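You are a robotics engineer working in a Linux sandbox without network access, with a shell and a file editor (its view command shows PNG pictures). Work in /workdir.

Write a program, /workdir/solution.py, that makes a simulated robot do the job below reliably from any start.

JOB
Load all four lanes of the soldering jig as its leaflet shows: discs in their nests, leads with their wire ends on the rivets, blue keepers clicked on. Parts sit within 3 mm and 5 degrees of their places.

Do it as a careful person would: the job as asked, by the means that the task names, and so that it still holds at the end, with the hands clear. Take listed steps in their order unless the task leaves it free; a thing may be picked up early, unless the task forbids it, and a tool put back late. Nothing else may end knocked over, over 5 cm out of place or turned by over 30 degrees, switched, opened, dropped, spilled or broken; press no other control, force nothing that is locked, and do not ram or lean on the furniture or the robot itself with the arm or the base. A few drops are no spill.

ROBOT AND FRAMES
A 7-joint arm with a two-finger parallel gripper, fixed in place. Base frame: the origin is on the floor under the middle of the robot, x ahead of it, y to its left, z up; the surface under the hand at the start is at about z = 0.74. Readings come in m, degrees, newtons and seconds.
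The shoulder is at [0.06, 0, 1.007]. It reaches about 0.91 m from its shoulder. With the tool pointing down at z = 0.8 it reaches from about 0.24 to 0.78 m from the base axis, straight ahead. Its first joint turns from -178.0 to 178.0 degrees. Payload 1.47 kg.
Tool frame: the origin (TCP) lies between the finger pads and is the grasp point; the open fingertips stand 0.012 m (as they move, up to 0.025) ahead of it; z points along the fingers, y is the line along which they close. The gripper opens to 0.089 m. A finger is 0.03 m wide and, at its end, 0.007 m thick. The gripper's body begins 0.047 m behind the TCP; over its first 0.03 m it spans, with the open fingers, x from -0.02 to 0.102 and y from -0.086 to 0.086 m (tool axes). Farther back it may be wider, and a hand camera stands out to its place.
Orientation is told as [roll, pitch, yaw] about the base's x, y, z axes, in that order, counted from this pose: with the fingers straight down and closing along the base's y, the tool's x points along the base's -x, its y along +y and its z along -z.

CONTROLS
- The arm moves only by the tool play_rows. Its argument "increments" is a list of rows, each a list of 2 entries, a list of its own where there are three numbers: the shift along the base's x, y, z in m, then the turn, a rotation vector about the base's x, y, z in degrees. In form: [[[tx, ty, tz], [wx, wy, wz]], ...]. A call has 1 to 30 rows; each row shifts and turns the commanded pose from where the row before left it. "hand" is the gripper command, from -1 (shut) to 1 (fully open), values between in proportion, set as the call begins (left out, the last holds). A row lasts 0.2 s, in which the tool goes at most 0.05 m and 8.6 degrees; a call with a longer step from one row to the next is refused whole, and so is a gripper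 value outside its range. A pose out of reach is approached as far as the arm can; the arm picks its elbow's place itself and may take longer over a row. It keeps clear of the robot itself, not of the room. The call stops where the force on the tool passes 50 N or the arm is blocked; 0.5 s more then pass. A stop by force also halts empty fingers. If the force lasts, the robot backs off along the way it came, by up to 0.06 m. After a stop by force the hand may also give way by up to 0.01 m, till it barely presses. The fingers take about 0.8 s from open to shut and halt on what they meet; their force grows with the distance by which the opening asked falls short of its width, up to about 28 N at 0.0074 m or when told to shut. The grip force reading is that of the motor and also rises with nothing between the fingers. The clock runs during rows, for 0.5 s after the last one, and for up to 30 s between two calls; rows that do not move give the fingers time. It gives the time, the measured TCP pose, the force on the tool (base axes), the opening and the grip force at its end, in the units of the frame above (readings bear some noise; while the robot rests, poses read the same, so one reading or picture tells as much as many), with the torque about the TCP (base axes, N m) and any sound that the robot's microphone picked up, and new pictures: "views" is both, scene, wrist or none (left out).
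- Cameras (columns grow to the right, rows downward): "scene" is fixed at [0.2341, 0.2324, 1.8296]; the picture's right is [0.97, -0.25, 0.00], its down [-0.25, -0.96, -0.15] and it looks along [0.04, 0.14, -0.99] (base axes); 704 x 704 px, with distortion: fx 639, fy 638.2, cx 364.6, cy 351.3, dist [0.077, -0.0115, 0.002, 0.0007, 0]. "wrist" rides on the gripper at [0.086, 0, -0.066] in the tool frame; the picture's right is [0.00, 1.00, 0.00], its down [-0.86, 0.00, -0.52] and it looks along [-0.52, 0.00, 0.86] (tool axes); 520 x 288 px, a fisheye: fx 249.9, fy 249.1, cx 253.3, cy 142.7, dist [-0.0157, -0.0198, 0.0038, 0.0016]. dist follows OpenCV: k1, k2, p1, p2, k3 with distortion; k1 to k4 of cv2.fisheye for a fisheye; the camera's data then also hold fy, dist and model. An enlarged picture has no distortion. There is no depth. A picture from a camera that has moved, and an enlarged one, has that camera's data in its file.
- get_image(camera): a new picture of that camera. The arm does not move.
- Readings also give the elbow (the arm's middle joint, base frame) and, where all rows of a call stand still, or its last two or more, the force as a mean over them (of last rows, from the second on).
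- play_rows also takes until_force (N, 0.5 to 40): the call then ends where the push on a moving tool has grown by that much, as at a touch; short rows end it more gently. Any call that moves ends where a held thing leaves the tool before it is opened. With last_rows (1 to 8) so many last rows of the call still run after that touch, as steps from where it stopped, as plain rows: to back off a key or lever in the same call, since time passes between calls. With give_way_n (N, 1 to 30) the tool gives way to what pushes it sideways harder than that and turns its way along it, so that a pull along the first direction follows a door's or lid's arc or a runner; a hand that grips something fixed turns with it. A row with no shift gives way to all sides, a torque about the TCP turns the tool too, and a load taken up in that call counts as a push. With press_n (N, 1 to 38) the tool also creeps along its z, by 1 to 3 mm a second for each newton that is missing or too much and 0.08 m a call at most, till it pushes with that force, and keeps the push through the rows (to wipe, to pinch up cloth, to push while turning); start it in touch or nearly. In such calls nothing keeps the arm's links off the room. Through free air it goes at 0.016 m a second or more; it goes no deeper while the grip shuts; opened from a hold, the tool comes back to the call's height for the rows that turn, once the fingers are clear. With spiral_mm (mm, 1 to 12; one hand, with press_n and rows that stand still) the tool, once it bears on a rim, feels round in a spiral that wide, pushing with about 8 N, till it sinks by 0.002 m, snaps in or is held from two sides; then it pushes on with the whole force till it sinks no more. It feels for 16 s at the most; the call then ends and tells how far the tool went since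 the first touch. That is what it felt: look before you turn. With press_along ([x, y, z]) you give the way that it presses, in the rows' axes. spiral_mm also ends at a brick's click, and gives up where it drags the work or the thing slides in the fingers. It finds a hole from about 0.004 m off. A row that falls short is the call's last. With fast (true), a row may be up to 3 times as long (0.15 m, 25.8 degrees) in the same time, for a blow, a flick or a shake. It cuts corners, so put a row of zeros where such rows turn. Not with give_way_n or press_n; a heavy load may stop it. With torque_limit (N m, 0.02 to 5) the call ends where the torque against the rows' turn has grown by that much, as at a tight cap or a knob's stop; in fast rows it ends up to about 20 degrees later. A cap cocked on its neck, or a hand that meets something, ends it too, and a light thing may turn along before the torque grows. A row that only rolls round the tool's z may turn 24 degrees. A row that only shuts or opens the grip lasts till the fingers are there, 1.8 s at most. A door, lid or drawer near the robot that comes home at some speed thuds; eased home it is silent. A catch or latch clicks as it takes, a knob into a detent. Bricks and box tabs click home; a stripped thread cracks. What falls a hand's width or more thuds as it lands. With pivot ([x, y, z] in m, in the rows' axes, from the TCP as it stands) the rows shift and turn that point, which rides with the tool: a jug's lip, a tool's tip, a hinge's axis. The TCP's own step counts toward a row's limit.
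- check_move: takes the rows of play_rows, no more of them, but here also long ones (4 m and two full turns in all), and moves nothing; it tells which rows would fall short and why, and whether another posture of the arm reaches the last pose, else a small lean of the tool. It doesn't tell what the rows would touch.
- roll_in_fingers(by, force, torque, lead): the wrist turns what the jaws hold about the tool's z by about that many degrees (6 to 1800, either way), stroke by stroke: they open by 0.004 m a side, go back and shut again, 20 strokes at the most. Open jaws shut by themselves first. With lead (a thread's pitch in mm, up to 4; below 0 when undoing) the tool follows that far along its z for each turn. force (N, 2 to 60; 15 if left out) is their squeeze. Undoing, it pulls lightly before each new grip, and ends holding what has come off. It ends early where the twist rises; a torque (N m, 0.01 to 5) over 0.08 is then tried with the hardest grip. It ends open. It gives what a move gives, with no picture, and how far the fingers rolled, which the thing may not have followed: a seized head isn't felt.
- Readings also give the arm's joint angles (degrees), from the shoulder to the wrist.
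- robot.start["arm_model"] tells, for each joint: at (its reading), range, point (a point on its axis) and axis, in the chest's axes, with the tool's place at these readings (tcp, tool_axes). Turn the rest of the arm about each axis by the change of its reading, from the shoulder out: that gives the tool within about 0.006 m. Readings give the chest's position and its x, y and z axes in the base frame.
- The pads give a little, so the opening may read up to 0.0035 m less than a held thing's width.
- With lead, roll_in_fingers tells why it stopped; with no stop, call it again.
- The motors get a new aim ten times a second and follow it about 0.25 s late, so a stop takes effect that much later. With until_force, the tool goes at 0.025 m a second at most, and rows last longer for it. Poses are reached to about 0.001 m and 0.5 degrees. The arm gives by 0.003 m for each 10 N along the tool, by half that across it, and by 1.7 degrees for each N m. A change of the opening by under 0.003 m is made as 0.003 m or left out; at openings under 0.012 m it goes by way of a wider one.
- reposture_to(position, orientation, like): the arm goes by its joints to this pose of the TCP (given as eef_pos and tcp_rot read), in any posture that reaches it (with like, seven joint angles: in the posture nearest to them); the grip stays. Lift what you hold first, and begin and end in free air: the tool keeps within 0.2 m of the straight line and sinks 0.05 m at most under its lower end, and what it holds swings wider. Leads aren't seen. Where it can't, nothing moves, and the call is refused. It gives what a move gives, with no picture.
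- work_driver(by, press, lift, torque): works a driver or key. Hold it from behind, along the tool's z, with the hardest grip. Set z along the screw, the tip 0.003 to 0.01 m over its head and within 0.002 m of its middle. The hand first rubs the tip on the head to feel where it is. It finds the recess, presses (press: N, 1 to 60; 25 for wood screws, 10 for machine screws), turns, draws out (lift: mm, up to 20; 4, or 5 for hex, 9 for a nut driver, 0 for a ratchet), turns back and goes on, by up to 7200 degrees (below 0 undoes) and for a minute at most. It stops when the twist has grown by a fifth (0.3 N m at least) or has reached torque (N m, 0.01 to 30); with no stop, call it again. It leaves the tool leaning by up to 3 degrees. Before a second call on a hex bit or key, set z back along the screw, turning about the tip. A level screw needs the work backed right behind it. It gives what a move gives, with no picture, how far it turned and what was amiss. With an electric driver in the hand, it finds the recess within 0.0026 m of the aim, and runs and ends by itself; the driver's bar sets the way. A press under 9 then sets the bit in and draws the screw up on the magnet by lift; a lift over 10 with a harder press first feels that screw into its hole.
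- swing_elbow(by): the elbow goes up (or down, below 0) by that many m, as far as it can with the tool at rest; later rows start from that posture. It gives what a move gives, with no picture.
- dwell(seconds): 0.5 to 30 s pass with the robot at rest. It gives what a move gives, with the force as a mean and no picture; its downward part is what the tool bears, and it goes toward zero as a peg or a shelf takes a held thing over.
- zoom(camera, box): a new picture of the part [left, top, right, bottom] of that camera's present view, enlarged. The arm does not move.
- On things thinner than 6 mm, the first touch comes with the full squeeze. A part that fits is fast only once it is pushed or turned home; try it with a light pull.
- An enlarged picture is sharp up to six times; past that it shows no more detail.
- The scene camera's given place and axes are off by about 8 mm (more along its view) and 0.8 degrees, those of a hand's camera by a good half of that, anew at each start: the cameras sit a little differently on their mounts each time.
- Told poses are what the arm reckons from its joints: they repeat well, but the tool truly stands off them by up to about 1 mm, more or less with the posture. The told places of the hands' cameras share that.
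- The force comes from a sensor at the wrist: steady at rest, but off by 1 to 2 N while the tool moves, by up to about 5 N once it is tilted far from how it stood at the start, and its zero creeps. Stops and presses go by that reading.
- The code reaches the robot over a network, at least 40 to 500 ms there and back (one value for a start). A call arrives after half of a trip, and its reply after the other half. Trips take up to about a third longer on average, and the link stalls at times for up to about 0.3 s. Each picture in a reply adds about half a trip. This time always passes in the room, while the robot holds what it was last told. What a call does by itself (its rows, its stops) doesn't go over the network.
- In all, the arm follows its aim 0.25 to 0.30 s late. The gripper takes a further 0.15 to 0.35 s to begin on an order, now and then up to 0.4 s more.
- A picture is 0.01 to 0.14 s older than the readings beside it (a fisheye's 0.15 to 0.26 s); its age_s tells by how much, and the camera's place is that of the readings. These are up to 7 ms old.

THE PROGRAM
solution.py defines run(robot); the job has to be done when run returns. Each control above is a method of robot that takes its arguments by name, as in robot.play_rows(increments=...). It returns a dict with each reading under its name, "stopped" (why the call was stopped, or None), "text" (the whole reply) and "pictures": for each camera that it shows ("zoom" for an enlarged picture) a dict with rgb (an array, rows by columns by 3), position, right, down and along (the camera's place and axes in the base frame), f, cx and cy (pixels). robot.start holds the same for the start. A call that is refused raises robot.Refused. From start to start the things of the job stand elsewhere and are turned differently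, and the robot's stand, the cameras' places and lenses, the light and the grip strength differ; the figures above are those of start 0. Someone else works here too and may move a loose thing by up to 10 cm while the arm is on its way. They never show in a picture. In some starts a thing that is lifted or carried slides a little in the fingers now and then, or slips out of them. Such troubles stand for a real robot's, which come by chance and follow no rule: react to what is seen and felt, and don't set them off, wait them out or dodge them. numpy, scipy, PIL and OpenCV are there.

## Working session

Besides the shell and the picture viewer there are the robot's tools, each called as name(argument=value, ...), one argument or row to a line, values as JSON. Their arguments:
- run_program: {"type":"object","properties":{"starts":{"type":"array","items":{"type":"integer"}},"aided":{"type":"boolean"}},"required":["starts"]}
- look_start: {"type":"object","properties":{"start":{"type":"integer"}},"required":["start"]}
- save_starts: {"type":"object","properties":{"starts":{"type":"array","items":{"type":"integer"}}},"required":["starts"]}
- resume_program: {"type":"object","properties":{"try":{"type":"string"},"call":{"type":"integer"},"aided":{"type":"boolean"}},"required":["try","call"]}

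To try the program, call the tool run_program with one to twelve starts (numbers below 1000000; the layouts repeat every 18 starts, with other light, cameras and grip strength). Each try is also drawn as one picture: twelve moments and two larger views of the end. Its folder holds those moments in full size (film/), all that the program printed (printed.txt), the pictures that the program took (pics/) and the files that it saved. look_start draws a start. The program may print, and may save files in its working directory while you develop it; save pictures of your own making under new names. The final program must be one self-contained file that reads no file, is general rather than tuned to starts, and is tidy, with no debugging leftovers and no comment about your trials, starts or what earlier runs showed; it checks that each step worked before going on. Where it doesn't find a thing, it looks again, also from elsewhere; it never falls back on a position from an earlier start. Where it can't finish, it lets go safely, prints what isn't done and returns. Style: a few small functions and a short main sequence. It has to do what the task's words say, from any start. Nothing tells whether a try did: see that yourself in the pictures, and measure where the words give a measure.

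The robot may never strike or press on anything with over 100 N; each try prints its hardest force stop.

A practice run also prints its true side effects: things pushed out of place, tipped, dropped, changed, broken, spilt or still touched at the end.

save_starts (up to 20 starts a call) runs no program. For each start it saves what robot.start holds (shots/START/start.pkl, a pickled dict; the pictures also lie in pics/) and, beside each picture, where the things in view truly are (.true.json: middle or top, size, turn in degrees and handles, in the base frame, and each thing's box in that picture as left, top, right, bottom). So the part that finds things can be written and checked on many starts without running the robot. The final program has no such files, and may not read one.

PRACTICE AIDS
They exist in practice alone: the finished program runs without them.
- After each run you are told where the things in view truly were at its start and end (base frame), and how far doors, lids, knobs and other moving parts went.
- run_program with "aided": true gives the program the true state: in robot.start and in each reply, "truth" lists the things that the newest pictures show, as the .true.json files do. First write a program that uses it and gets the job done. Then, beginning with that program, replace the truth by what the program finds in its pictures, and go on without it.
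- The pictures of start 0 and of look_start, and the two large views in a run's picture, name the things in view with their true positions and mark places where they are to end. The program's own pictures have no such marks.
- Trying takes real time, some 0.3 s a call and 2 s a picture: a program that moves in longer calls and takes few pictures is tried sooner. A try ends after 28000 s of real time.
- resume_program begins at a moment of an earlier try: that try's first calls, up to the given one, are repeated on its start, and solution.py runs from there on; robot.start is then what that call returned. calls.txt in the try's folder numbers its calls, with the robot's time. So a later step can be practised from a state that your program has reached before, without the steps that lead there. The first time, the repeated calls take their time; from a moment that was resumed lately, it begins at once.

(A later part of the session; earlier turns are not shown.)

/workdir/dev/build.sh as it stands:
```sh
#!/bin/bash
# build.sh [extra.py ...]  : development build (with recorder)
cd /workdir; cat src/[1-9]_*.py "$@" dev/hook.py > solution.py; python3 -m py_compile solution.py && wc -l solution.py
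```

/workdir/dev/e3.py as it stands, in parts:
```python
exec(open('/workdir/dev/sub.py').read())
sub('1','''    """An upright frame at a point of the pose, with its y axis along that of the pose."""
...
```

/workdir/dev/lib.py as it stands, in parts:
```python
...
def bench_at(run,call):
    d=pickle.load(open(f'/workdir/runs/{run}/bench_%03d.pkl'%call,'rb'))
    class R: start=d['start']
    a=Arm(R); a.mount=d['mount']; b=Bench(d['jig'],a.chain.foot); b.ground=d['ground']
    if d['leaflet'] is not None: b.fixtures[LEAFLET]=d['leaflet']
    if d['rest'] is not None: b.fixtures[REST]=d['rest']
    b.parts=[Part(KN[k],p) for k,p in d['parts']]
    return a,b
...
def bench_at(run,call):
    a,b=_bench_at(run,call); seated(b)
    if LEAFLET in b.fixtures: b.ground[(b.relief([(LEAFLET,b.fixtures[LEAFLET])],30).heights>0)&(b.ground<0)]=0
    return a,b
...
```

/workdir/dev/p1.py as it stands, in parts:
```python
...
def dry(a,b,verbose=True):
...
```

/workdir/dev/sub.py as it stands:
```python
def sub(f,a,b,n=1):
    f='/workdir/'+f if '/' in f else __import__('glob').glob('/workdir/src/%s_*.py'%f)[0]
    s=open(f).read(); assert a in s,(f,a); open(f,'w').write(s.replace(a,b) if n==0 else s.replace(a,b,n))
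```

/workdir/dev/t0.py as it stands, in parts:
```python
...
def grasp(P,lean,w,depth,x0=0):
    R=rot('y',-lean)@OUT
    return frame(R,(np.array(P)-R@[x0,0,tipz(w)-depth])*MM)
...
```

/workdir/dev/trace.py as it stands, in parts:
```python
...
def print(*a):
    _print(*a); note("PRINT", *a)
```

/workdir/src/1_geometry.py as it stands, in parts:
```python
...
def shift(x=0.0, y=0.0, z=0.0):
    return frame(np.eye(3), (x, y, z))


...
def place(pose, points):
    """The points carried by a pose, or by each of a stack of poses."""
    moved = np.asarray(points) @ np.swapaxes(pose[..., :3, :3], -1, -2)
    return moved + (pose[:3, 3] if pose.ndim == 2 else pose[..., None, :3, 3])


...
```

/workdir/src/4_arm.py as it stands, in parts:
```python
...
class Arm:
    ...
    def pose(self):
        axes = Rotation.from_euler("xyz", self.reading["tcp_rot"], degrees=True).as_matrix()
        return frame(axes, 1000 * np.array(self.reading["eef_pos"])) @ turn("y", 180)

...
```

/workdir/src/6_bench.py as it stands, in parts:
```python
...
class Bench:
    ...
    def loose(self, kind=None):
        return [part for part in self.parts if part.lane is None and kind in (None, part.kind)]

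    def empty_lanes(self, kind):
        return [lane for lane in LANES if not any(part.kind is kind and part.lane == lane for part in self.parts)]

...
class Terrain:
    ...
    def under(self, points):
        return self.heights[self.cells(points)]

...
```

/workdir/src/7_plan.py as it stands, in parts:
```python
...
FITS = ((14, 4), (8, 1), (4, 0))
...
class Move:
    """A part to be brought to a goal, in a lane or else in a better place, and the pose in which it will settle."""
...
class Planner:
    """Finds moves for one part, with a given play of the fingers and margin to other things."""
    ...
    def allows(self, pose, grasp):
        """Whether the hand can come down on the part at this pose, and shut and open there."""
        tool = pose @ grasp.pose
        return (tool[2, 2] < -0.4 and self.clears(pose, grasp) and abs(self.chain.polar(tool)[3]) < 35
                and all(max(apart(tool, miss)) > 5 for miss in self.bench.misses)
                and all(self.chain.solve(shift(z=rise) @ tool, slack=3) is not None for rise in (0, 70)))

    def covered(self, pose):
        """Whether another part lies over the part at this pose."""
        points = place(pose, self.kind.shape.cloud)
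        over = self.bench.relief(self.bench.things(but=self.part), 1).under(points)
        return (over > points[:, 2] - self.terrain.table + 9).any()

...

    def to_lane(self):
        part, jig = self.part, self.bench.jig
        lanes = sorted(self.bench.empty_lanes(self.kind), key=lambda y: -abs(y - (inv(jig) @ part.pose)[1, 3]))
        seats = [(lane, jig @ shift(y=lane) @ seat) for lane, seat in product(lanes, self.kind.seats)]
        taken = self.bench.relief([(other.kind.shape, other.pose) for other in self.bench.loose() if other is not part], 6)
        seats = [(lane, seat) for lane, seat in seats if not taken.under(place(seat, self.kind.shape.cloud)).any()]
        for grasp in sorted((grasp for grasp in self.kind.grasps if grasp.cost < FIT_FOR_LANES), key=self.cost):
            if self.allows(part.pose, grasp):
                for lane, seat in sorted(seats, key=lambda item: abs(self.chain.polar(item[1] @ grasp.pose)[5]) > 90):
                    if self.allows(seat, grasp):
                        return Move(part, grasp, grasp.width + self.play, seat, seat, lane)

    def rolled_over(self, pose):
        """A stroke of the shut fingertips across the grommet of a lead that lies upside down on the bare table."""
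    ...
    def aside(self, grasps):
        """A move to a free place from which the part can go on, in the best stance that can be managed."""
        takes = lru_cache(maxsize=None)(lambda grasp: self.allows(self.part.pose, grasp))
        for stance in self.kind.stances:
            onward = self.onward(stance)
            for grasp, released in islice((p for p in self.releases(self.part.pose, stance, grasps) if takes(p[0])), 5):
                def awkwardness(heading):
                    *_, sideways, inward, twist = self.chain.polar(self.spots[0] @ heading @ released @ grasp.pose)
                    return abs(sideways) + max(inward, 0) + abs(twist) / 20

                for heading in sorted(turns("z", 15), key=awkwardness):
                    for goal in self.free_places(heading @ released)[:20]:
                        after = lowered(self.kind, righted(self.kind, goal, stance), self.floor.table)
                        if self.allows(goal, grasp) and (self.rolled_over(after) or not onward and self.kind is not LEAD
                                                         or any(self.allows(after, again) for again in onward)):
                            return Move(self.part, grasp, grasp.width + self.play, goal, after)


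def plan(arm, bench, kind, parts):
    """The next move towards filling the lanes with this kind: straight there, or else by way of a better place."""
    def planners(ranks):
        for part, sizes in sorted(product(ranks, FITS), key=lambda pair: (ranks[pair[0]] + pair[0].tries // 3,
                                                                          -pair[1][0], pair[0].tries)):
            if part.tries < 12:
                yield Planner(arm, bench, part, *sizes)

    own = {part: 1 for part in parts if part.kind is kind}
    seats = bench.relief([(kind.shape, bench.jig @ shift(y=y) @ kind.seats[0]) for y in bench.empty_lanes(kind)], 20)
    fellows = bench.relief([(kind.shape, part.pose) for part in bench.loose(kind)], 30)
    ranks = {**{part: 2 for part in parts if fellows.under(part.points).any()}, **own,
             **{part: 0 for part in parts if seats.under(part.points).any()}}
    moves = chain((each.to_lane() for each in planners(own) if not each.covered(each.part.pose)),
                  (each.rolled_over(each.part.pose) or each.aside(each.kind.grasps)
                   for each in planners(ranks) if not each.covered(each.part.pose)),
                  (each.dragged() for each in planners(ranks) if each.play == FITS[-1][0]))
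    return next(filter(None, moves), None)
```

```bash
cd /workdir; grep -n -E "PRINT|MOVE|DROP|stroke|SURVEY|plan" runs/023_start100/log.txt | cut -c1-170 | head -120
```

```text
3:  35.6 SURVEY #23 llllkkkkdddd
6:  60.6 MOVE disc c0.0 o14 lane 78 t0>0 pick [549  27   4  98] put [566  -4 -27  -8] from [   4 -295    0] to [85 78]
18: 103.6 MOVE disc c0.0 o14 lane 26 t0>0 pick [625 -19 -20 -43] put [561  -1 -27  -3] from [  87 -282    0] to [84 26]
20: 121.9 FORCED DROP disc [116 -81  98]
21: 121.9 PRINT Setback: forced drop of a disc.
24: 132.9 SURVEY #77 llllkkkkDddd
27: 151.6 MOVE disc c0.0 o14 lane 26 t0>0 pick [430  12 -24  26] put [561  -1 -27  -3] from [-107 -228    0] to [84 26]
39: 196.0 MOVE disc c0.0 o14 lane -26 t0>0 pick [351 -21 -16 -53] put [560   1 -27   2] from [-149 -146    0] to [ 84 -26]
51: 237.9 MOVE disc c3.9 o8 lane None t0>0 pick [608 -34 -34 -45] put [551   0 -48   0] from [ 128 -170    0] to [  77 -151]
56: 272.2 MOVE disc c0.0 o14 lane -78 t0>0 pick [573   0 -27   0] put [565   3 -27   7] from [  77 -152    0] to [ 84 -78]
68: 311.7 SURVEY #185 llllkkkkDDDD
71: 325.8 MOVE lead c0.1 o14 lane -78 t0>0 pick [426   0   0 -32] put [365   0   0  12] from [-181  218   27] to [-185  -78]
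73: 342.6 FORCED DROP lead [-75  31  95]
74: 342.6 PRINT Setback: forced drop of a lead.
77: 353.2 SURVEY #210 lllkkkkDDDDl
80: 370.7 MOVE lead c0.1 o14 lane -78 t0>0 pick [475   0   0 -41] put [365   0   0  12] from [-181  303   26] to [-185  -78]
94: 418.1 MOVE lead c0.1 o14 lane -26 t1>0 pick [574  -1  -1 136] put [359   0   0   3] from [ 62 350  10] to [-185  -26]
106: 463.7 MOVE lead c0.4 o14 lane None t4>1 pick [421  -2  -4 154] put [396   0   1   0] from [ 19 107  20] to [-193 -167]
111: 504.0 MOVE lead c0.1 o14 lane None t1>1 pick [396   0   1   1] put [396   0   1   0] from [-194 -168   10] to [-193 -167]
116: 534.9 MOVE lead c0.1 o14 lane None t1>1 pick [397   0   1   0] put [396   0   1   0] from [-192 -168   10] to [-193 -167]
120: 565.6 MOVE keeper c4.8 o14 lane None t90>0 pick [536   0   0 -57] put [545   0 -62   0] from [  13 -228    6] to [  43 -243]
124: 598.2 MOVE keeper c1.2 o14 lane None t90>89 pick [386   0   0   1] put [501   0   0   0] from [ -86 -174    6] to [  14 -229]
128: 628.3 MOVE keeper c3.6 o14 lane None t0>0 pick [ 553    0  -30 -180] put [560   0 -30 180] from [  37 -240    0] to [  43 -243]
132: 674.1 MOVE keeper c3.9 o14 lane None t90>0 pick [512   0 -45   0] put [ 566    5  -16 -165] from [  15 -229    6] to [  91 -176]
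136: 710.2 MOVE keeper c0.0 o14 lane None t0>0 pick [553   0   0  -1] put [553   0   0   0] from [  44 -242    0] to [  51 -225]
141: 751.1 MOVE lead c0.1 o14 lane None t1>1 pick [396   0   1   0] put [436   0   1   0] from [-193 -167   10] to [-153 -177]
146: 780.4 MOVE lead c0.1 o14 lane None t1>1 pick [436   0   1   0] put [436   0   1   0] from [-153 -178   10] to [-153 -177]
151: 812.1 SURVEY #454 LLlkkkDDDDlk
154: 831.4 MOVE lead c0.1 o14 lane None t1>1 pick [436   0   1   0] put [436   0   1   0] from [-152 -178   10] to [-153 -177]
158: 862.8 MOVE keeper c0.0 o14 lane None t0>0 pick [554   0   0   0] put [553   0   0   0] from [  52 -225    0] to [  51 -225]
162: 901.5 MOVE keeper c0.0 o14 lane None t0>0 pick [554   0   0   0] put [553   0   0   0] from [  52 -225    0] to [  51 -225]
166: 942.5 MOVE keeper c0.0 o14 lane None t0>0 pick [554   0   0   0] put [553   0   0   0] from [  52 -225    0] to [  51 -225]
171: 992.2 MOVE lead c0.1 o14 lane None t1>1 pick [436   0   1   0] put [436   0   1   0] from [-152 -178   10] to [-153 -177]
176:1025.1 MOVE lead c0.1 o14 lane None t1>1 pick [436   0   1   0] put [436   0   1   0] from [-152 -178   10] to [-153 -177]
181:1057.9 MOVE lead c0.1 o14 lane None t1>1 pick [436   0   1   0] put [436   0   1   0] from [-152 -178   10] to [-153 -177]
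185:1088.6 MOVE keeper c0.0 o14 lane None t0>0 pick [553   0   0   0] put [553   0   0   0] from [  51 -225    0] to [  51 -225]
189:1129.6 MOVE keeper c0.0 o14 lane None t0>0 pick [553   0   0   0] put [553   0   0   0] from [  52 -225    0] to [  51 -225]
193:1177.6 MOVE keeper c0.0 o14 lane None t0>0 pick [553   0   0   0] put [553   0   0   0] from [  51 -225    0] to [  51 -225]
198:1223.5 MOVE lead c0.1 o14 lane None t1>1 pick [436   0   1   1] put [436   0   1   0] from [-153 -178   10] to [-153 -177]
203:1255.7 MOVE lead c0.1 o14 lane None t1>1 pick [436   0   1   0] put [436   0   1   0] from [-153 -178   10] to [-153 -177]
208:1288.9 SURVEY #679 LLlkkkDDDDlk
211:1305.9 MOVE lead c0.1 o14 lane None t1>1 pick [436   0   1   0] put [436   0   1   0] from [-153 -178   10] to [-153 -177]
215:1336.2 MOVE keeper c0.0 o14 lane None t0>0 pick [554   0   0   0] put [553   0   0   0] from [  52 -225    0] to [  51 -225]
219:1382.4 MOVE keeper c0.0 o14 lane None t0>0 pick [553   0   0   0] put [553   0   0   0] from [  51 -225    0] to [  51 -225]
223:1420.2 MOVE keeper c0.0 o14 lane None t0>0 pick [553   0   0   0] put [553   0   0   0] from [  52 -225    0] to [  51 -225]
228:1495.8 MOVE lead c-17.0 o0 lane None t31>31 pick [421   0   0  -8] put [451   0   0  -7] from [-150   53   20] to [-120   51]
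230:1525.0   stroke touch 0.3 [-1.6, -0.6, 4.4]
231:1528.3   stroke end [30.1 -2.6 -0.5] [-1.7, -0.2, 3.1]
235:1549.5 MOVE lead c3.7 o14 lane None t29>1 pick [409   2   4  -8] put [608  -2   4  33] from [-124   51   20] to [ 57 178]
239:1586.3 MOVE lead c0.1 o14 lane 26 t1>0 pick [620  -1   1  33] put [359   0   0  -5] from [ 60 176  10] to [-185   26]
253:1628.6 PRINT Setback: the lead cannot be taken.
256:1641.8 SURVEY #832 LLlkkkDDDDLk
261:1659.7 PRINT Setback: the lead cannot be taken.
264:1673.4 SURVEY #849 LLlkkkDDDDLk
269:1687.8 PRINT Setback: the lead cannot be taken.
272:1699.0 SURVEY #865 LLlkkkDDDDLk
277:1710.7 PRINT Setback: the lead cannot be taken.
280:1722.5 SURVEY #881 LLlkkkDDDDLk
285:1736.2 PRINT Setback: the lead cannot be taken.
288:1749.8 SURVEY #898 LLlkkkDDDDLk
293:1763.2 PRINT Setback: the lead cannot be taken.
296:1773.9 SURVEY #915 LLlkkkDDDDLk
301:1786.3 PRINT Setback: the lead cannot be taken.
302:1788.3 PRINT Not loaded: 1 lead(s), 4 keeper(s).
303:1788.3 PRINT tilts {'disc': [0, 0, 0, 0], 'lead': [0, 0, 0, 2], 'keeper': [0, 0, 90, 90]}
304:1788.3 PRINT sim 1788 cpu 506 calls 924 pics 166
```

```bash
cd /workdir; cat dev/trace.py dev/drops.py dev/save_bench.py dev/hook.py; cat dev/r11.py
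```

```text
# ---- development tracing
def _pp(pose, ref=None):
    if ref is not None: pose = inv(ref) @ pose
    return "%s %s" % (pose[:3, 3].round(1), turn_vector(pose).round(1))
def _wrap(name, before=None, after=None):
    f = globals()[name]
    def g(*a, **k):
        s = before(*a, **k) if before else None
        r = f(*a, **k)
        if after: after(s, r, *a, **k)
        return r
    globals()[name] = g
def _desc(s, m, arm, b, kind, parts):
    if not m: return note("NO PLAN", kind.name, len(parts))
    t = m.part.pose @ m.grasp.pose; g = m.goal @ m.grasp.pose
    if len(parts) == 1: note("MOVE %s c%.1f o%d lane %s t%d>%d pick %s put %s from %s to %s" % (m.part.kind.name, m.grasp.cost, m.opening - m.grasp.width, m.lane, tilt(m.part.pose[:3, 2]), tilt(m.settled[:3, 2]), arm.chain.polar(t).round().astype(int)[[1, 3, 4, 5]], arm.chain.polar(g).round().astype(int)[[1, 3, 4, 5]], (inv(b.jig) @ m.part.pose)[:3, 3].astype(int), (inv(b.jig) @ m.settled)[:2, 3].astype(int)))
_wrap("plan", None, _desc)
LOCS = []
def _loc(s, r, kind, views, spot, table, *exp):
    names = {k.shape: k.name for k in KINDS}
    LOCS.append(dict(call=len(LOG) - 1, kind=kind.name, spot=spot, table=table, exp=exp, pose=r[0], merit=r[1], views=[(v.call, v.camera, [(names[c], p) for c, p in v.covers[1:]]) for v in views]))
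    _pickle.dump(LOCS, open("locs.pkl", "wb"))
    if exp: note(" examine #%d" % (len(LOG) - 1), kind.name, _pp(r[0], exp[0]), "tilt %d like %.2f" % (tilt(r[0][:3, 2]), r[1]))
_wrap("locate", None, _loc)
_zoom = Arm.zoom
def _z(self, *a):
    v = _zoom(self, *a); v.call = len(LOG) - 1; return v
Arm.zoom = _z
_wrap("take_stock", lambda b, v: note(" stock", ["%s%.2f" % (p.kind.name[0], likeness(p.kind.shape, v[:4], p.pose)) for p in b.parts]), lambda s, r, b, v: note(" stock", ["%s%.2f" % (p.kind.name[0], likeness(p.kind.shape, v[:4], p.pose)) for p in b.loose()]))
_wrap("pick", None, lambda s, r, arm, b, m: note(" picked w %.1f" % arm.opening, _pp(arm.hold @ m.grasp.pose)))
_wrap("measure_hold", lambda arm, b, g: arm.hold, lambda s, v, arm, b, g: note(" hold #%d" % (len(LOG) - 1), _pp(arm.hold, s), "w %.1f" % arm.opening))
_wrap("jig_as_seen", None, lambda s, r, b, v: note(" jig", _pp(r, b.jig)))
_wrap("survey", None, lambda s, r, arm, b: (note("SURVEY #%d" % (len(LOG) - 1), "".join(p.kind.name[0].upper() if p.lane else p.kind.name[0] for p in b.parts)), save_bench(arm, b, "bench_%03d.pkl" % len(LOG))))
_print = print
def print(*a):
    _print(*a); note("PRINT", *a)


# ---- development: let parts fall on the way
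import os as _os
_DROPS = dict(left=dict(disc=1, lead=1, keeper=2), rng=None, armed=False)
_put = put
def put(arm, bench, move):
    D = _DROPS; name = move.part.kind.name
    D["rng"] = D["rng"] or np.random.default_rng(int(abs(arm.mount[0, 3]) * 1e4))
    chance = 0.45 if move.lane else 0.05
    if D["left"][name] and D["rng"].random() < chance:
        D["left"][name] -= 1
        legs = arm.route(shift(z=20) @ move.goal @ inv(arm.hold), bench.terrain(1, but=move.part))
        if legs:
            way = sum(legs, []); way = [between(a, b, s) for a, b in zip([arm.aim] + way, way) for s in (0.5, 1)]
            k = int(D["rng"].integers(len(way) // 3, len(way)))
            arm.follow(way[:k]); arm.load = None
            arm.follow((way[k:] + way[-1:] * 3)[:3], hand=0.2)
            arm.grip(0); note("FORCED DROP", name, (inv(bench.jig) @ arm.pose)[:3, 3].astype(int))
            raise Trouble("forced drop of a " + name)
    _put(arm, bench, move)


def save_bench(arm, bench, name="bench.pkl"):
    import pickle
    start = {**arm.robot.start, "pictures": {"wrist": arm.robot.start["pictures"]["wrist"]}}
    pickle.dump(dict(start=start, mount=arm.mount, jig=bench.jig, ground=bench.ground, leaflet=bench.fixtures.get(LEAFLET), rest=bench.fixtures.get(REST),
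                     parts=[(p.kind.name, p.pose) for p in bench.parts]), open(name, "wb"))


# ---- development recorder
import pickle as _pickle, time as _time, traceback as _tb
_run = run
LOG = []
def note(*a):
    open("log.txt", "a").write("%6.1f " % _T[0] + " ".join(str(x) for x in a) + "\n")
_T = [0.0]
class _Rec:
    def __init__(s, r): s.r, s.start, s.Refused = r, r.start, r.Refused; LOG.append(("start", {}, s.slim(r.start)))
    def slim(s, v): return {**v, "pictures": {k: {**p, "rgb": None} for k, p in v.get("pictures", {}).items()}}
    def __getattr__(s, n):
        def f(**k):
            v = getattr(s.r, n)(**k); LOG.append((n, k, s.slim(v))); _T[0] = v.get("time_s", _T[0])
            if v.get("stopped") or v.get("heard"): note("  call", len(LOG) - 1, n, {a: b for a, b in k.items() if a != "increments"}, str(v.get("stopped"))[:40], v.get("eef_pos"), v.get("ft_force"), v.get("heard"))
            return v
        return f
def run(robot):
    np.set_printoptions(precision=1, suppress=True, linewidth=200)
    t = _time.process_time()
    try: _run(_Rec(robot))
    except Exception: print(_tb.format_exc()[-900:])
    finally:
        _pickle.dump(LOG, open("calls.pkl", "wb")); print("sim %.0f cpu %.0f calls %d pics %d" % (_T[0], _time.process_time() - t, len(LOG), sum(c[0] == "zoom" for c in LOG)))
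# planner on the dropped parts, alone among the jig (and the seated parts of earlier kinds)
exec(open('/workdir/dev/lib.py').read())
from multiprocessing import Pool
R={n:pickle.load(open(f'/workdir/dev/refs_{n}.pkl','rb')) for n in KN}; CS={n:cases(n) for n in KN}
def desc(m,a,b):
    t=m.part.pose@m.grasp.pose; g=m.goal@m.grasp.pose
    return '%s c%.1f w%d o%d pick %s put %s t%d lift%.0f'%('LANE' if m.lane else 'aside' if not m.way else 'drag%d/%d'%apart(m.goal,m.part.pose),m.grasp.cost,m.grasp.width,m.opening-m.grasp.width,a.chain.polar(t).round().astype(int)[[3,4]],a.chain.polar(g).round().astype(int)[[3,4]],tilt(m.settled[:3,2]),0 if m.lane else place(m.goal,m.part.kind.shape.corners)[:,2].min()-b.jig[2,3])
def one(job):
    n,i=job; k=KN[n]; c=CS[n][i]; r=R[n][i]; a,b=bench_at(c['run'],c['benchcall'])
    b.parts=[Part(q,b.jig@shift(y=y)@q.seats[0],y) for q in KINDS[:KINDS.index(k)] for y in LANES]; p=Part(k,r); b.parts.append(p); out=[]; t=time.time()
    for _ in range(5):
        m=plan(a,b,k,[p])
        if not m: out.append('FAIL'); break
        out.append(desc(m,a,b)); p.pose=m.settled; p.tries+=1
        if m.lane: break
    return '%s %d t%d %s %.0fs: %s'%(n,i,c['truth']['tilt'],place(inv(b.jig)@r,k.heart).astype(int),time.time()-t,' | '.join(out[:-1]+[out[-1][:9]]))
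with Pool(2) as P:
    for o in P.imap(one,[(n,i) for n in sys.argv[1:] for i in range(len(CS[n]))]): print(o,flush=True)
```

```bash
cd /workdir; grep -E "PRINT|MOVE|DROP|stroke|SURVEY|NO PLAN" runs/023_start106/log.txt | sed 's/  */ /g; s/\[ /[/g' | cut -c1-140 | head -60
```

```text
 36.1 SURVEY #23 llllkkkkdddd
 62.3 MOVE disc c0.0 o14 lane 78 t0>0 pick [619 -18 -20 -42] put [638 -5 -26 -11] from [67 -177 0] to [85 78]
 81.5 FORCED DROP disc [98 50 102]
 81.5 PRINT Setback: forced drop of a disc.
 92.7 SURVEY #49 llllkkkkdddd
 109.9 MOVE disc c0.0 o8 lane 78 t0>0 pick [472 -13 -24 -29] put [638 -5 -26 -11] from [-81 -165 0] to [85 78]
 152.7 MOVE disc c0.0 o14 lane -78 t0>0 pick [514 -27 -3 -83] put [626 1 -27 3] from [-25 -149 0] to [85 -78]
 198.7 MOVE disc c3.0 o14 lane None t0>0 pick [729 21 -27 75] put [544 1 -34 38] from [180 -240 0] to [-14 -214]
 211.7 PRINT Setback: the fingers did not shut squarely on the disc.
 228.1 SURVEY #128 llllkkkkDDdd
 248.3 MOVE disc c1.9 o14 lane None t0>0 pick [721 -8 -9 135] put [515 3 -12 -164] from [181 -256 0] to [-14 -214]
 289.8 MOVE disc c0.0 o14 lane None t0>0 pick [529 -7 26 -164] put [552 0 -27 0] from [-13 -214 0] to [-4 -178]
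 328.9 MOVE disc c0.0 o14 lane None t0>0 pick [551 0 -27 0] put [552 0 -27 0] from [-5 -178 0] to [-4 -178]
 360.1 MOVE disc c0.0 o14 lane None t0>0 pick [552 -1 -27 -2] put [552 0 -27 0] from [-4 -177 0] to [0 -159]
 392.0 MOVE disc c0.0 o14 lane None t0>0 pick [552 -1 -27 -2] put [552 0 -27 0] from [0 -160 0] to [-9 -196]
 423.9 MOVE disc c0.0 o14 lane None t0>0 pick [552 -1 -27 -1] put [552 0 -27 0] from [-9 -196 0] to [-9 -196]
 455.8 MOVE disc c0.0 o14 lane None t0>0 pick [552 -1 -27 -1] put [552 0 -27 0] from [-9 -197 0] to [-9 -196]
 487.4 MOVE disc c0.0 o14 lane None t0>0 pick [552 0 -27 0] put [552 0 -27 0] from [-9 -196 0] to [-9 -196]
 520.1 MOVE disc c0.0 o14 lane None t0>0 pick [552 0 -27 -1] put [552 0 -27 0] from [-9 -196 0] to [-9 -196]
 551.9 MOVE disc c0.0 o14 lane None t0>0 pick [552 0 -27 0] put [552 0 -27 0] from [-8 -196 0] to [-14 -214]
 584.7 MOVE keeper c4.8 o14 lane None t90>0 pick [591 0 0 139] put [545 0 -62 0] from [33 -267 6] to [-24 -293]
 622.4 MOVE disc c0.0 o14 lane None t0>0 pick [552 0 -27 -1] put [552 0 -27 0] from [-14 -213 0] to [-14 -214]
 655.0 SURVEY #376 llllkkkDDddk
 673.2 MOVE disc c0.0 o14 lane None t0>0 pick [553 -1 -27 -3] put [552 0 -27 0] from [-14 -214 0] to [-14 -214]
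 712.9 MOVE disc c-3.0 o0 lane None t45>45 pick [616 0 0 58] put [678 0 0 167] from [85 -3 16] to [150 -5]
 733.8 stroke touch -1.5 [-1.0, 0.4, 4.4]
 740.7 stroke end [39.7 43.2 -31. ] [-2.6, -1.4, 5.5]
 778.9 PRINT Setback: the disc is not where it seemed to be.
 820.5 SURVEY #433 llllkkkDDdkd
 845.8 MOVE disc c-42.7 o0 lane None t0>0 pick [655 0 0 -109] put [681 0 0 -171] from [125 -14 0] to [150 10]
 865.7 stroke touch -1.7 [-0.8, -0.6, 4.9]
 871.2 stroke end [1.8 34.9 -1.8] [1.2, -0.5, 3.9]
 892.8 MOVE disc c2.2 o14 lane None t0>0 pick [682 21 -20 66] put [549 3 -29 26] from [150 7 0] to [0 -159]
 925.0 MOVE disc c0.0 o14 lane 26 t0>0 pick [550 13 -24 29] put [630 -3 -27 -7] from [0 -160 0] to [85 25]
 956.6 NO PLAN disc 9
 965.3 NO PLAN disc 1
 965.3 PRINT Setback: the disc cannot be taken.
 978.0 SURVEY #513 llllkkkDDdkD
 978.0 NO PLAN disc 9
 998.6 NO PLAN disc 1
 998.6 PRINT Setback: the disc cannot be taken.
1012.0 SURVEY #530 llllkkkDDdkD
1012.0 NO PLAN disc 9
1030.4 NO PLAN disc 1
1030.4 PRINT Setback: the disc cannot be taken.
1042.6 SURVEY #547 llllkkkDDdkD
1042.6 NO PLAN disc 9
1060.4 NO PLAN disc 1
1060.4 PRINT Setback: the disc cannot be taken.
1073.9 SURVEY #564 llllkkkDDdkD
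1073.9 NO PLAN disc 9
1093.3 NO PLAN disc 1
1093.3 PRINT Setback: the disc cannot be taken.
1106.0 SURVEY #581 llllkkkDDdkD
1106.0 NO PLAN disc 9
1123.9 NO PLAN disc 1
1123.9 PRINT Setback: the disc cannot be taken.
1136.0 SURVEY #598 llllkkkDDdkD
1136.0 NO PLAN disc 9
1156.2 NO PLAN disc 1
```

```bash
cd /workdir; for s in 101 102 103 104 105 107; do echo == $s; grep -E "PRINT|MOVE|DROP|stroke|NO PLAN" runs/023_start$s/log.txt | grep -v -E "MOVE [a-z]+ c[0-9.]+ o14 lane -?[0-9]+ t[01]>0|forced drop|tilts" | sed 's/  */ /g; s/\[ /[/g; s/PRINT Setback:/!!/; s/pick.*from/from/' | cut -c1-110; done
```

```text
== 101
 72.1 FORCED DROP disc [160 -71 93]
 101.4 MOVE disc c0.0 o8 lane -78 t0>0 from [147 16 0] to [84 -77]
 210.4 MOVE disc c12.5 o0 lane None t154>154 from [189 -117 11] to [154 -146]
 250.9 stroke touch -0.9 [-1.7, -1.1, 4.2]
 257.6 stroke end [15.8 -49.9 -15.8] [-1.5, -0.2, 2.5]
 301.1 !! the disc is not where it seemed to be.
 359.4 MOVE disc c3.6 o14 lane None t154>154 from [180 -125 11] to [-8 -246]
 394.8 MOVE disc c3.9 o14 lane None t154>0 from [-9 -246 11] to [22 -276]
 537.8 FORCED DROP lead [-84 5 97]
 620.4 MOVE lead c-18.7 o0 lane None t17>17 from [-150 29 36] to [-108 27]
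 652.0 stroke touch -0.7 [-0.4, -1.6, 3.9]
 657.2 stroke end [30.4 29.2 -0.7] [-1.5, -1.2, 3.5]
 665.2 MOVE lead c-14.0 o0 lane None t86>86 from [-130 28 36] to [-117 33]
 691.6 stroke touch -1.0 [-0.3, -0.4, 3.2]
 693.4 stroke end [9.9 3. -1.1] [-6.5, -5.0, 8.0]
 705.9 MOVE lead c-18.0 o0 lane None t112>112 from [-127 28 36] to [-110 28]
 728.8 stroke touch -1.9 [-1.2, -0.7, 3.7]
 730.8 stroke end [13. 11.9 -1.7] [-2.2, -1.2, 3.9]
 739.9 MOVE lead c3.0 o14 lane None t67>1 from [-110 26 37] to [-111 -217]
 822.3 MOVE keeper c0.0 o14 lane None t89>0 from [-62 -168 6] to [-10 -245]
 888.1 FORCED DROP keeper [9 -84 100]
 919.6 MOVE keeper c0.0 o14 lane None t89>0 from [-198 -249 6] to [-16 -264]
 981.9 FORCED DROP keeper [-6 77 100]
1026.5 MOVE keeper c0.0 o14 lane None t90>0 from [-142 -155 6] to [-22 -281]
1122.5 MOVE keeper c3.0 o13 lane None t89>89 from [18 -189 6] to [-3 -217]
1166.4 MOVE keeper c0.0 o14 lane None t90>0 from [17 -138 6] to [27 -155]
1253.6 MOVE keeper c0.0 o14 lane None t89>0 from [-3 -217 6] to [2 -190]
1261.5 MOVE keeper c0.0 o14 lane None t89>0 from [-2 -217 6] to [-1 -209]
1351.3 PRINT All four lanes are loaded.
1351.3 PRINT sim 1351 cpu 430 calls 714 pics 136
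== 102
 113.6 FORCED DROP disc [103 -133 84]
 213.0 MOVE disc c-6.0 o0 lane None t154>154 from [127 -104 11] to [157 -99]
 241.8 stroke touch -0.0 [-0.4, 1.2, 2.3]
 245.8 stroke end [32. 4.2 -15.1] [0.0, -0.9, 3.3]
 282.5 MOVE disc c-6.0 o0 lane None t154>154 from [132 -104 11] to [160 -98]
 318.5 stroke touch -0.1 [-1.3, 1.5, 3.8]
 322.7 stroke end [30. 7.3 -0.1] [-1.3, 1.8, 3.5]
 333.4 MOVE disc c4.8 o14 lane None t154>0 from [160 -97 11] to [64 -149]
 463.1 FORCED DROP lead [-61 15 95]
 556.6 MOVE lead c1.1 o8 lane 26 t22>0 from [-122 60 21] to [-185 26]
 590.3 MOVE lead c4.6 o14 lane None t37>1 from [66 194 10] to [186 297]
 685.3 MOVE keeper c0.0 o14 lane None t90>0 from [123 -170 6] to [-30 -229]
 771.5 MOVE keeper c1.2 o14 lane None t89>89 from [126 6 6] to [82 162]
 801.5 MOVE keeper c0.0 o14 lane None t90>0 from [15 -188 6] to [1 -182]
 882.1 MOVE keeper c0.0 o14 lane None t90>0 from [-134 -137 6] to [-8 -198]
 964.7 MOVE keeper c4.2 o14 lane None t89>0 from [82 162 6] to [74 161]
 976.1 MOVE keeper c4.2 o14 lane None t90>0 from [82 161 6] to [74 161]
1077.2 PRINT All four lanes are loaded.
1077.2 PRINT sim 1077 cpu 293 calls 615 pics 113
== 103
 83.9 FORCED DROP disc [105 -90 88]
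 258.2 MOVE disc c1.2 o4 lane -78 t0>0 from [122 -135 0] to [85 -78]
 343.7 FORCED DROP lead [-92 -44 94]
 413.1 MOVE lead c3.0 o14 lane None t66>1 from [-166 -16 21] to [137 80]
 628.2 MOVE keeper c0.0 o14 lane None t89>0 from [-220 -298 6] to [-29 -279]
 690.1 FORCED DROP keeper [11 -18 101]
 721.5 MOVE keeper c5.1 o8 lane None t179>180 from [41 -51 30] to [60 -155]
 762.4 MOVE keeper c0.0 o14 lane None t90>0 from [-217 -219 6] to [-18 -264]
 829.8 FORCED DROP keeper [-7 77 100]
 861.7 MOVE keeper c4.2 o8 lane None t179>89 from [68 52 30] to [58 147]
 905.2 MOVE keeper c4.2 o13 lane None t89>89 from [112 -273 6] to [6 -223]
 940.8 MOVE keeper c0.0 o14 lane None t90>0 from [-146 -232 6] to [-29 -279]
1064.2 MOVE keeper c0.0 o14 lane None t89>0 from [6 -223 6] to [10 -216]
1206.8 MOVE keeper c3.0 o14 lane None t179>89 from [61 -155 20] to [27 -162]
1242.6 MOVE keeper c0.0 o14 lane None t90>0 from [57 145 6] to [101 176]
1355.0 MOVE keeper c0.0 o14 lane None t89>0 from [27 -162 6] to [19 -199]
1365.2 MOVE keeper c4.8 o14 lane None t90>0 from [28 -162 6] to [45 -191]
1487.9 PRINT All four lanes are loaded.
1487.9 PRINT sim 1488 cpu 380 calls 701 pics 129
== 104
 74.2 FORCED DROP disc [147 -32 101]
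 188.1 MOVE disc c3.5 o8 lane None t154>154 from [163 -80 11] to [-3 -158]
 234.2 MOVE disc c1.9 o14 lane None t0>0 from [207 -254 0] to [-23 -231]
 311.2 MOVE disc c3.0 o14 lane None t154>154 from [-2 -158 11] to [0 -159]
 343.0 MOVE disc c3.9 o14 lane None t154>0 from [0 -161 11] to [40 -148]
 603.2 MOVE keeper c0.0 o14 lane None t89>0 from [33 -269 6] to [-30 -249]
 614.1 !! the fingers did not shut squarely on the keeper.
 644.3 MOVE keeper c0.0 o14 lane None t90>0 from [-51 -167 6] to [-2 -159]
 708.3 FORCED DROP keeper [0 -40 100]
 734.0 MOVE keeper c0.0 o14 lane None t89>0 from [-147 -156 6] to [-23 -231]
 789.7 FORCED DROP keeper [1 -51 100]
 818.4 MOVE keeper c0.0 o14 lane None t90>0 from [-246 -182 6] to [-11 -196]
 910.6 MOVE keeper c0.0 o14 lane None t89>0 from [-59 -302 6] to [-45 -283]
1030.5 MOVE keeper c0.0 o14 lane None t90>0 from [104 -206 6] to [-17 -214]
1159.2 MOVE keeper c3.9 o14 lane None t89>0 from [-42 -152 6] to [-2 -159]
1169.0 MOVE keeper c4.5 o14 lane None t89>0 from [-43 -152 6] to [7 -201]
1295.5 PRINT All four lanes are loaded.
1295.5 PRINT sim 1296 cpu 357 calls 674 pics 125
== 105
 374.6 FORCED DROP lead [-93 79 94]
 545.5 MOVE keeper c4.2 o14 lane None t90>0 from [127 -235 6] to [-120 -183]
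 678.3 MOVE keeper c4.2 o14 lane None t90>0 from [154 -153 6] to [-110 -167]
 761.2 FORCED DROP keeper [-6 26 100]
 791.2 MOVE keeper c3.0 o13 lane None t89>89 from [47 -303 6] to [-105 -157]
 825.6 MOVE keeper c0.0 o14 lane None t90>0 from [-8 -249 6] to [-141 -214]
 927.7 MOVE keeper c5.1 o14 lane None t89>0 from [-104 -158 6] to [-120 -183]
1044.7 MOVE keeper c-16.0 o0 lane None t1>1 from [-50 7 20] to [-57 0]
1063.2 MOVE keeper c3.0 o14 lane None t42>0 from [-50 10 22] to [-101 -150]
1145.4 FORCED DROP keeper [-58 -118 101]
1245.5 PRINT All four lanes are loaded.
1245.5 PRINT sim 1246 cpu 335 calls 593 pics 117
== 107
 67.5 !! the disc slipped out of the fingers.
 224.1 MOVE disc c3.0 o14 lane None t154>154 from [-75 -203 11] to [-96 -192]
 252.4 MOVE disc c3.9 o14 lane None t154>0 from [-96 -193 11] to [-58 -199]
 367.5 !! the lead does not sit in its place.
 443.6 FORCED DROP lead [-103 43 93]
 507.2 MOVE lead c0.1 o14 lane 78 t7>0 from [-172 72 35] to [-185 77]
 576.1 MOVE keeper c0.0 o14 lane None t90>0 from [-228 -288 6] to [-122 -283]
 683.4 MOVE keeper c0.0 o14 lane None t90>0 from [14 -201 6] to [-92 -155]
 695.1 !! the keeper slipped out of the fingers.
 773.7 MOVE keeper c0.0 o14 lane None t90>0 from [-161 -217 6] to [-105 -229]
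 833.4 FORCED DROP keeper [-33 -100 102]
 860.0 MOVE keeper c0.0 o14 lane None t90>0 from [-251 -220 6] to [-122 -283]
 941.6 MOVE keeper c0.0 o14 lane None t90>0 from [-74 -141 6] to [-94 -173]
 949.0 MOVE keeper c0.0 o14 lane None t90>0 from [-75 -141 6] to [-72 -157]
1058.4 PRINT All four lanes are loaded.
1058.4 PRINT sim 1058 cpu 312 calls 607 pics 125
```

```bash
cd /workdir; cp -r src dev/src_023; python3 - <<'E'
exec(open('/workdir/dev/sub.py').read())
s=open('/workdir/src/7_plan.py').read()
a=s.index('def plan(arm')
s=s[:a]+'''def ranking(arm, bench, kind):
    """The order in which to better the parts' places: those at empty seats, the ill-lying ones, their neighbours."""
    def near(things, margin):
        relief = bench.relief(things, margin)
        return [part for part in bench.loose() if relief.under(part.points).any()]

    blocking = near([(kind.shape, bench.jig @ shift(y=lane) @ kind.seats[0]) for lane in bench.empty_lanes(kind)], 20)
    awkward = [part for part in bench.loose(kind) if not Planner(arm, bench, part, *FITS[-1]).handy()]
    neighbours = near([(part.kind.shape, part.pose) for part in blocking + awkward], 30)
    return {part: rank for rank, parts in ((4, bench.loose(kind)), (2, neighbours), (1, awkward), (0, blocking))
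            for part in parts}


def plan(arm, bench, kind, parts):
    """The next move towards filling the lanes with this kind: straight there, or else by way of a better place."""
    options = [(-100, part, sizes, Planner.to_lane) for part, sizes in product(parts, FITS) if part.kind is kind]
    for part, rank in ranking(arm, bench, kind).items():
        if part in parts and part.tries < 12:
            options += [(rank, part, sizes, Planner.bettered) for sizes in FITS]
            options += [(rank + 2.5, part, FITS[-1], Planner.dragged)]
    options.sort(key=lambda option: (option[0] + option[1].tries // 3, FITS.index(option[2]), option[1].tries))
    for _, part, sizes, find in options:
        planner = Planner(arm, bench, part, *sizes)
        if (find is Planner.dragged or not planner.covered(part.pose)) and (move := find(planner)):
            return move


'''
open('/workdir/src/7_plan.py','w').write(s)
sub('7','''    def to_lane(self):
''','''    def handy(self):
        """Whether the part could go straight to a lane as it lies, were one free."""
        best = (grasp for grasp in self.kind.grasps if grasp.cost < 0.7 and grasp.pose[2, 2] < -0.4)
        return not self.covered(self.part.pose) and any(self.allows(self.part.pose, grasp) for grasp in best)

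    def to_lane(self):
''')
sub('7','''                            return Move(self.part, grasp, grasp.width + self.play, goal, after)
''','''                            return Move(self.part, grasp, grasp.width + self.play, goal, after)

    def bettered(self):
        return self.rolled_over(self.part.pose) or self.aside(self.kind.grasps)
''')
E
tail -c 300 src/7_plan.py | od -c | tail -3; head -c 100 src/8_main.py; sed -n 1,30p src/1_geometry.py; cat dev/p1.py; grep -n "def bench_at" -A14 dev/lib.py
```

```text
0000420   :  \n                                                   r   e
0000440   t   u   r   n       m   o   v   e  \n  \n  \n
0000454
# ---------------------------------------------------------------- handling the parts

def jig_as_se"""Load the four lanes of the soldering jig: first the discs, then the leads, then the keepers.

Lengths are in millimetres, angles in degrees, and poses are 4x4 matrices in the base frame.
Everything is found with the wrist camera by fitting solid models of the things to its pictures.
"""
from contextlib import suppress
from dataclasses import dataclass
from functools import cached_property, lru_cache
from itertools import accumulate, chain, islice, product

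import cv2
import numpy as np
from numpy.linalg import inv, norm
from scipy.optimize import least_squares
from scipy.spatial import ConvexHull
from scipy.spatial.transform import Rotation

RANDOM = np.random.default_rng(0)


class Trouble(Exception):
    """A step did not work out."""


# ---------------------------------------------------------------- geometry

def frame(axes, origin):
    pose = np.zeros(np.shape(axes)[:-2] + (4, 4))
    pose[..., :3, :3], pose[..., :3, 3], pose[..., 3, 3] = axes, origin, 1
    return pose
exec(open('/workdir/dev/lib.py').read())
def desc(m,a,b):
    t=m.part.pose@m.grasp.pose; g=m.goal@m.grasp.pose
    return '%s%d c%.1f o%d lane %s pick %s put %s at %s tilt %d'%(m.part.kind.name,b.parts.index(m.part),m.grasp.cost,m.opening-m.grasp.width,m.lane,a.chain.polar(t).round().astype(int)[[1,3,4,5]],a.chain.polar(g).round().astype(int)[[1,3,4,5]],(inv(b.jig)@m.settled)[:2,3].astype(int),tilt(m.settled[:3,2]))
def dry(a,b,verbose=True):
    seq=''
    for kind in (DISC,LEAD,KEEPER):
        for i in range(10):
            if not b.empty_lanes(kind) or not b.loose(kind): break
            t=time.time()
            m=plan(a,b,kind,b.loose())
            if not m: print('   FAIL',kind.name); break
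            if verbose or (m.grasp.cost>1 ) or (m.lane is None and kind is not KEEPER) or time.time()-t>5: print('   %.1fs'%(time.time()-t),desc(m,a,b))
            m.part.pose,m.part.lane=m.settled,m.lane; m.part.tries+=1
            seq+=m.part.kind.name[0].upper() if m.lane else m.part.kind.name[0]
    print('  ',seq)
if __name__=='__main__':
  for n in map(int,sys.argv[2:]):
    print(n); dry(*bench_of(n),sys.argv[1]=='v')
77:def bench_at(run,call):
78-    d=pickle.load(open(f'/workdir/runs/{run}/bench_%03d.pkl'%call,'rb'))
79-    class R: start=d['start']
80-    a=Arm(R); a.mount=d['mount']; b=Bench(d['jig'],a.chain.foot); b.ground=d['ground']
81-    if d['leaflet'] is not None: b.fixtures[LEAFLET]=d['leaflet']
82-    if d['rest'] is not None: b.fixtures[REST]=d['rest']
83-    b.parts=[Part(KN[k],p) for k,p in d['parts']]
84-    return a,b
85-def survey_views(run,call,mount,jig,n=4):
86-    """the n station views up to this call, newest pair first"""
87-    if run not in _runs: _runs[run]=load_run(run)
88-    L=_runs[run]
89-    class R: start=L[0][2]
90-    a=Arm(R); idx=[i for i in range(call+1) if L[i][0]=='zoom'][-n:]; out=[]
91-    for pair in (idx[k:k+2] for k in range(0,n,2)):
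--
105:def bench_at(run,call):
106-    a,b=_bench_at(run,call); seated(b)
107-    if LEAFLET in b.fixtures: b.ground[(b.relief([(LEAFLET,b.fixtures[LEAFLET])],30).heights>0)&(b.ground<0)]=0
108-    return a,b
109-def truths(v,b,name=''):
110-    t=v.get('truth') or []; t=t['things'] if isinstance(t,dict) else t
111-    return [(x['name'].split()[-1],place(inv(b.jig),1000*np.array(x['centre'])).round().astype(int).tolist(),int(wrap(x['yaw']-bearing(b.jig[:3,0]))),x['tilt']) for x in t if x['name'].endswith(name)]
112-def cases(kind=None,pat='019'):
113-    out=[]
114-    for f in sorted(glob.glob(f'/workdir/runs/{pat}_start*/cases.pkl')):
115-        run=f.split('/')[-2]
116-        for c in pickle.load(open(f,'rb')):
117-            if kind in (None,c['kind']):
118-                c['run']=run; c['benchcall']=int(sorted(glob.glob(f'/workdir/runs/{run}/bench_*.pkl'))[0][-7:-4]); out.append(c)
119-    return out
```

```bash
cd /workdir; export OMP_NUM_THREADS=1 OPENBLAS_NUM_THREADS=1; dev/build.sh dev/save_bench.py dev/trace.py; ls runs/023_start100/bench* runs/023_start106/bench* | xargs -n1 basename | tr '\n' ' '; cat > dev/r12.py <<'E'
exec(open('/workdir/dev/p1.py').read().split("if __name__")[0])
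for run,call in zip(sys.argv[1::2],sys.argv[2::2]):
    print(run,call); dry(*bench_at(run,int(call)),True)
E
(python3 dev/r12.py 023_start100 211 023_start106 129 | cut -c1-120 | grep -v keeper) & python3 dev/p1.py q 0 1 2 3 4 5 6 7 8 > /tmp/p1a.txt; wait; python3 dev/p1.py q 9 10 11 12 13 14 15 16 17 > /tmp/p1b.txt; cat /tmp/p1a.txt /tmp/p1b.txt | grep -E "^   [A-Za-z]+$|FAIL" | tr '\n' ' '
```

```text
1622 solution.py
bench_024.pkl bench_078.pkl bench_186.pkl bench_211.pkl bench_455.pkl bench_680.pkl bench_833.pkl bench_850.pkl bench_866.pkl bench_882.pkl bench_899.pkl bench_916.pkl bench_024.pkl bench_050.pkl bench_129.pkl bench_377.pkl bench_434.pkl bench_514.pkl bench_531.pkl bench_548.pkl bench_565.pkl bench_582.pkl bench_599.pkl 023_start100 211
   0.6s lead0 c0.1 o14 lane -78 pick [475   0   0 -41] put [365   0   0  12] at [-185  -78] tilt 0
   0.1s lead1 c0.1 o14 lane -26 pick [574  -1  -1 135] put [359   0   0   3] at [-185  -26] tilt 0
   0.5s lead2 c0.7 o14 lane None pick [436  -1  -3 155] put [381   0   1   0] at [-193 -167] tilt 1
   14.6s lead11 c-14.0 o0 lane None pick [421   0   0  -8] put [451   0   0  -7] at [-120   51] tilt 0
   0.1s lead2 c0.4 o14 lane 78 pick [411   0   1   0] put [382   0   0 -13] at [-184   78] tilt 0
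   0.2s lead11 c0.1 o4 lane 26 pick [426   0   0  -7] put [359   0   0  -5] at [-185   26] tilt 0
   LLllLLkKkKkKkkK
023_start106 129
   1.3s disc11 c1.9 o14 lane None pick [720  -8  -9 135] put [ 515    3  -12 -164] at [  -4 -178] tilt 0
   5.3s disc10 c-0.3 o0 lane None pick [617   0   0 173] put [677   0   0  71] at [146   3] tilt 0
   0.2s disc11 c0.0 o14 lane 26 pick [ 529   -7   26 -165] put [630  -3 -27  -7] at [85 25] tilt 0
   0.2s disc10 c0.0 o8 lane -26 pick [677 -27  -1 -88] put [626  -1 -27  -2] at [ 85 -26] tilt 0
   0.2s lead0 c0.1 o14 lane -78 pick [503   0   0 -32] put [425   0   0   4] at [-184  -78] tilt 0
   0.1s lead1 c0.1 o14 lane -26 pick [527   0   0 -36] put [424   0   0  -3] at [-184  -25] tilt 0
   0.1s lead2 c0.1 o14 lane 26 pick [553   0   0 -40] put [430   0   0 -10] at [-185   25] tilt 0
   0.1s lead3 c0.1 o14 lane 78 pick [598  -1  -1 154] put [442   0   0 -17] at [-184   78] tilt 0
   ddDDLLLLkKkKkKkK
   DDDDLLLLkKkKkKkK    DDDdDLLLLkKkKkKkK    DDDDLLlLlLkKkkKkKkK    DDDDLLLlLkKkKkkKkK    DDDDLLLLkKkKkKkK    DDDdDlLLlLlLkKkkKkKkK    DDDdDLLLlLkKkkKkKkK    DDDdDLLLLkKkKkKkK    DDdDdDLLLlLkKkKkKkK    DDDldDLLLLkKkKkKkK    DDDDLLLLKkKkKkkK    DDDDLLLLkKkKkKkK    DDDDLLLlLkKkkKkKkK    DDDDLLLLkkKkKkKkK    DDDdDLLLLkKkKkKkK    DDDDLLLLkKkKkKkkK    DDDdDLLLLkKkKkKkK    DDDDLLLLKkKkKkK 
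```

```bash
cd /workdir; sed -i 's/from itertools import accumulate, chain, islice, product/from itertools import accumulate, islice, product/' src/1_geometry.py; grep -n "chain(" src/*.py; cat dev/final_truth.py; dev/build.sh dev/save_bench.py dev/trace.py dev/drops.py dev/final_truth.py
```

```text
_run0 = run
def run(robot):
    _run0(robot)
    t = robot.get_image(camera="scene").get("truth")
    t = t["things"] if isinstance(t, dict) else t
    if t: print("tilts", {k: [x["tilt"] for x in t if x["name"].endswith(k)] for k in ("disc", "lead", "keeper")})
1651 solution.py
```

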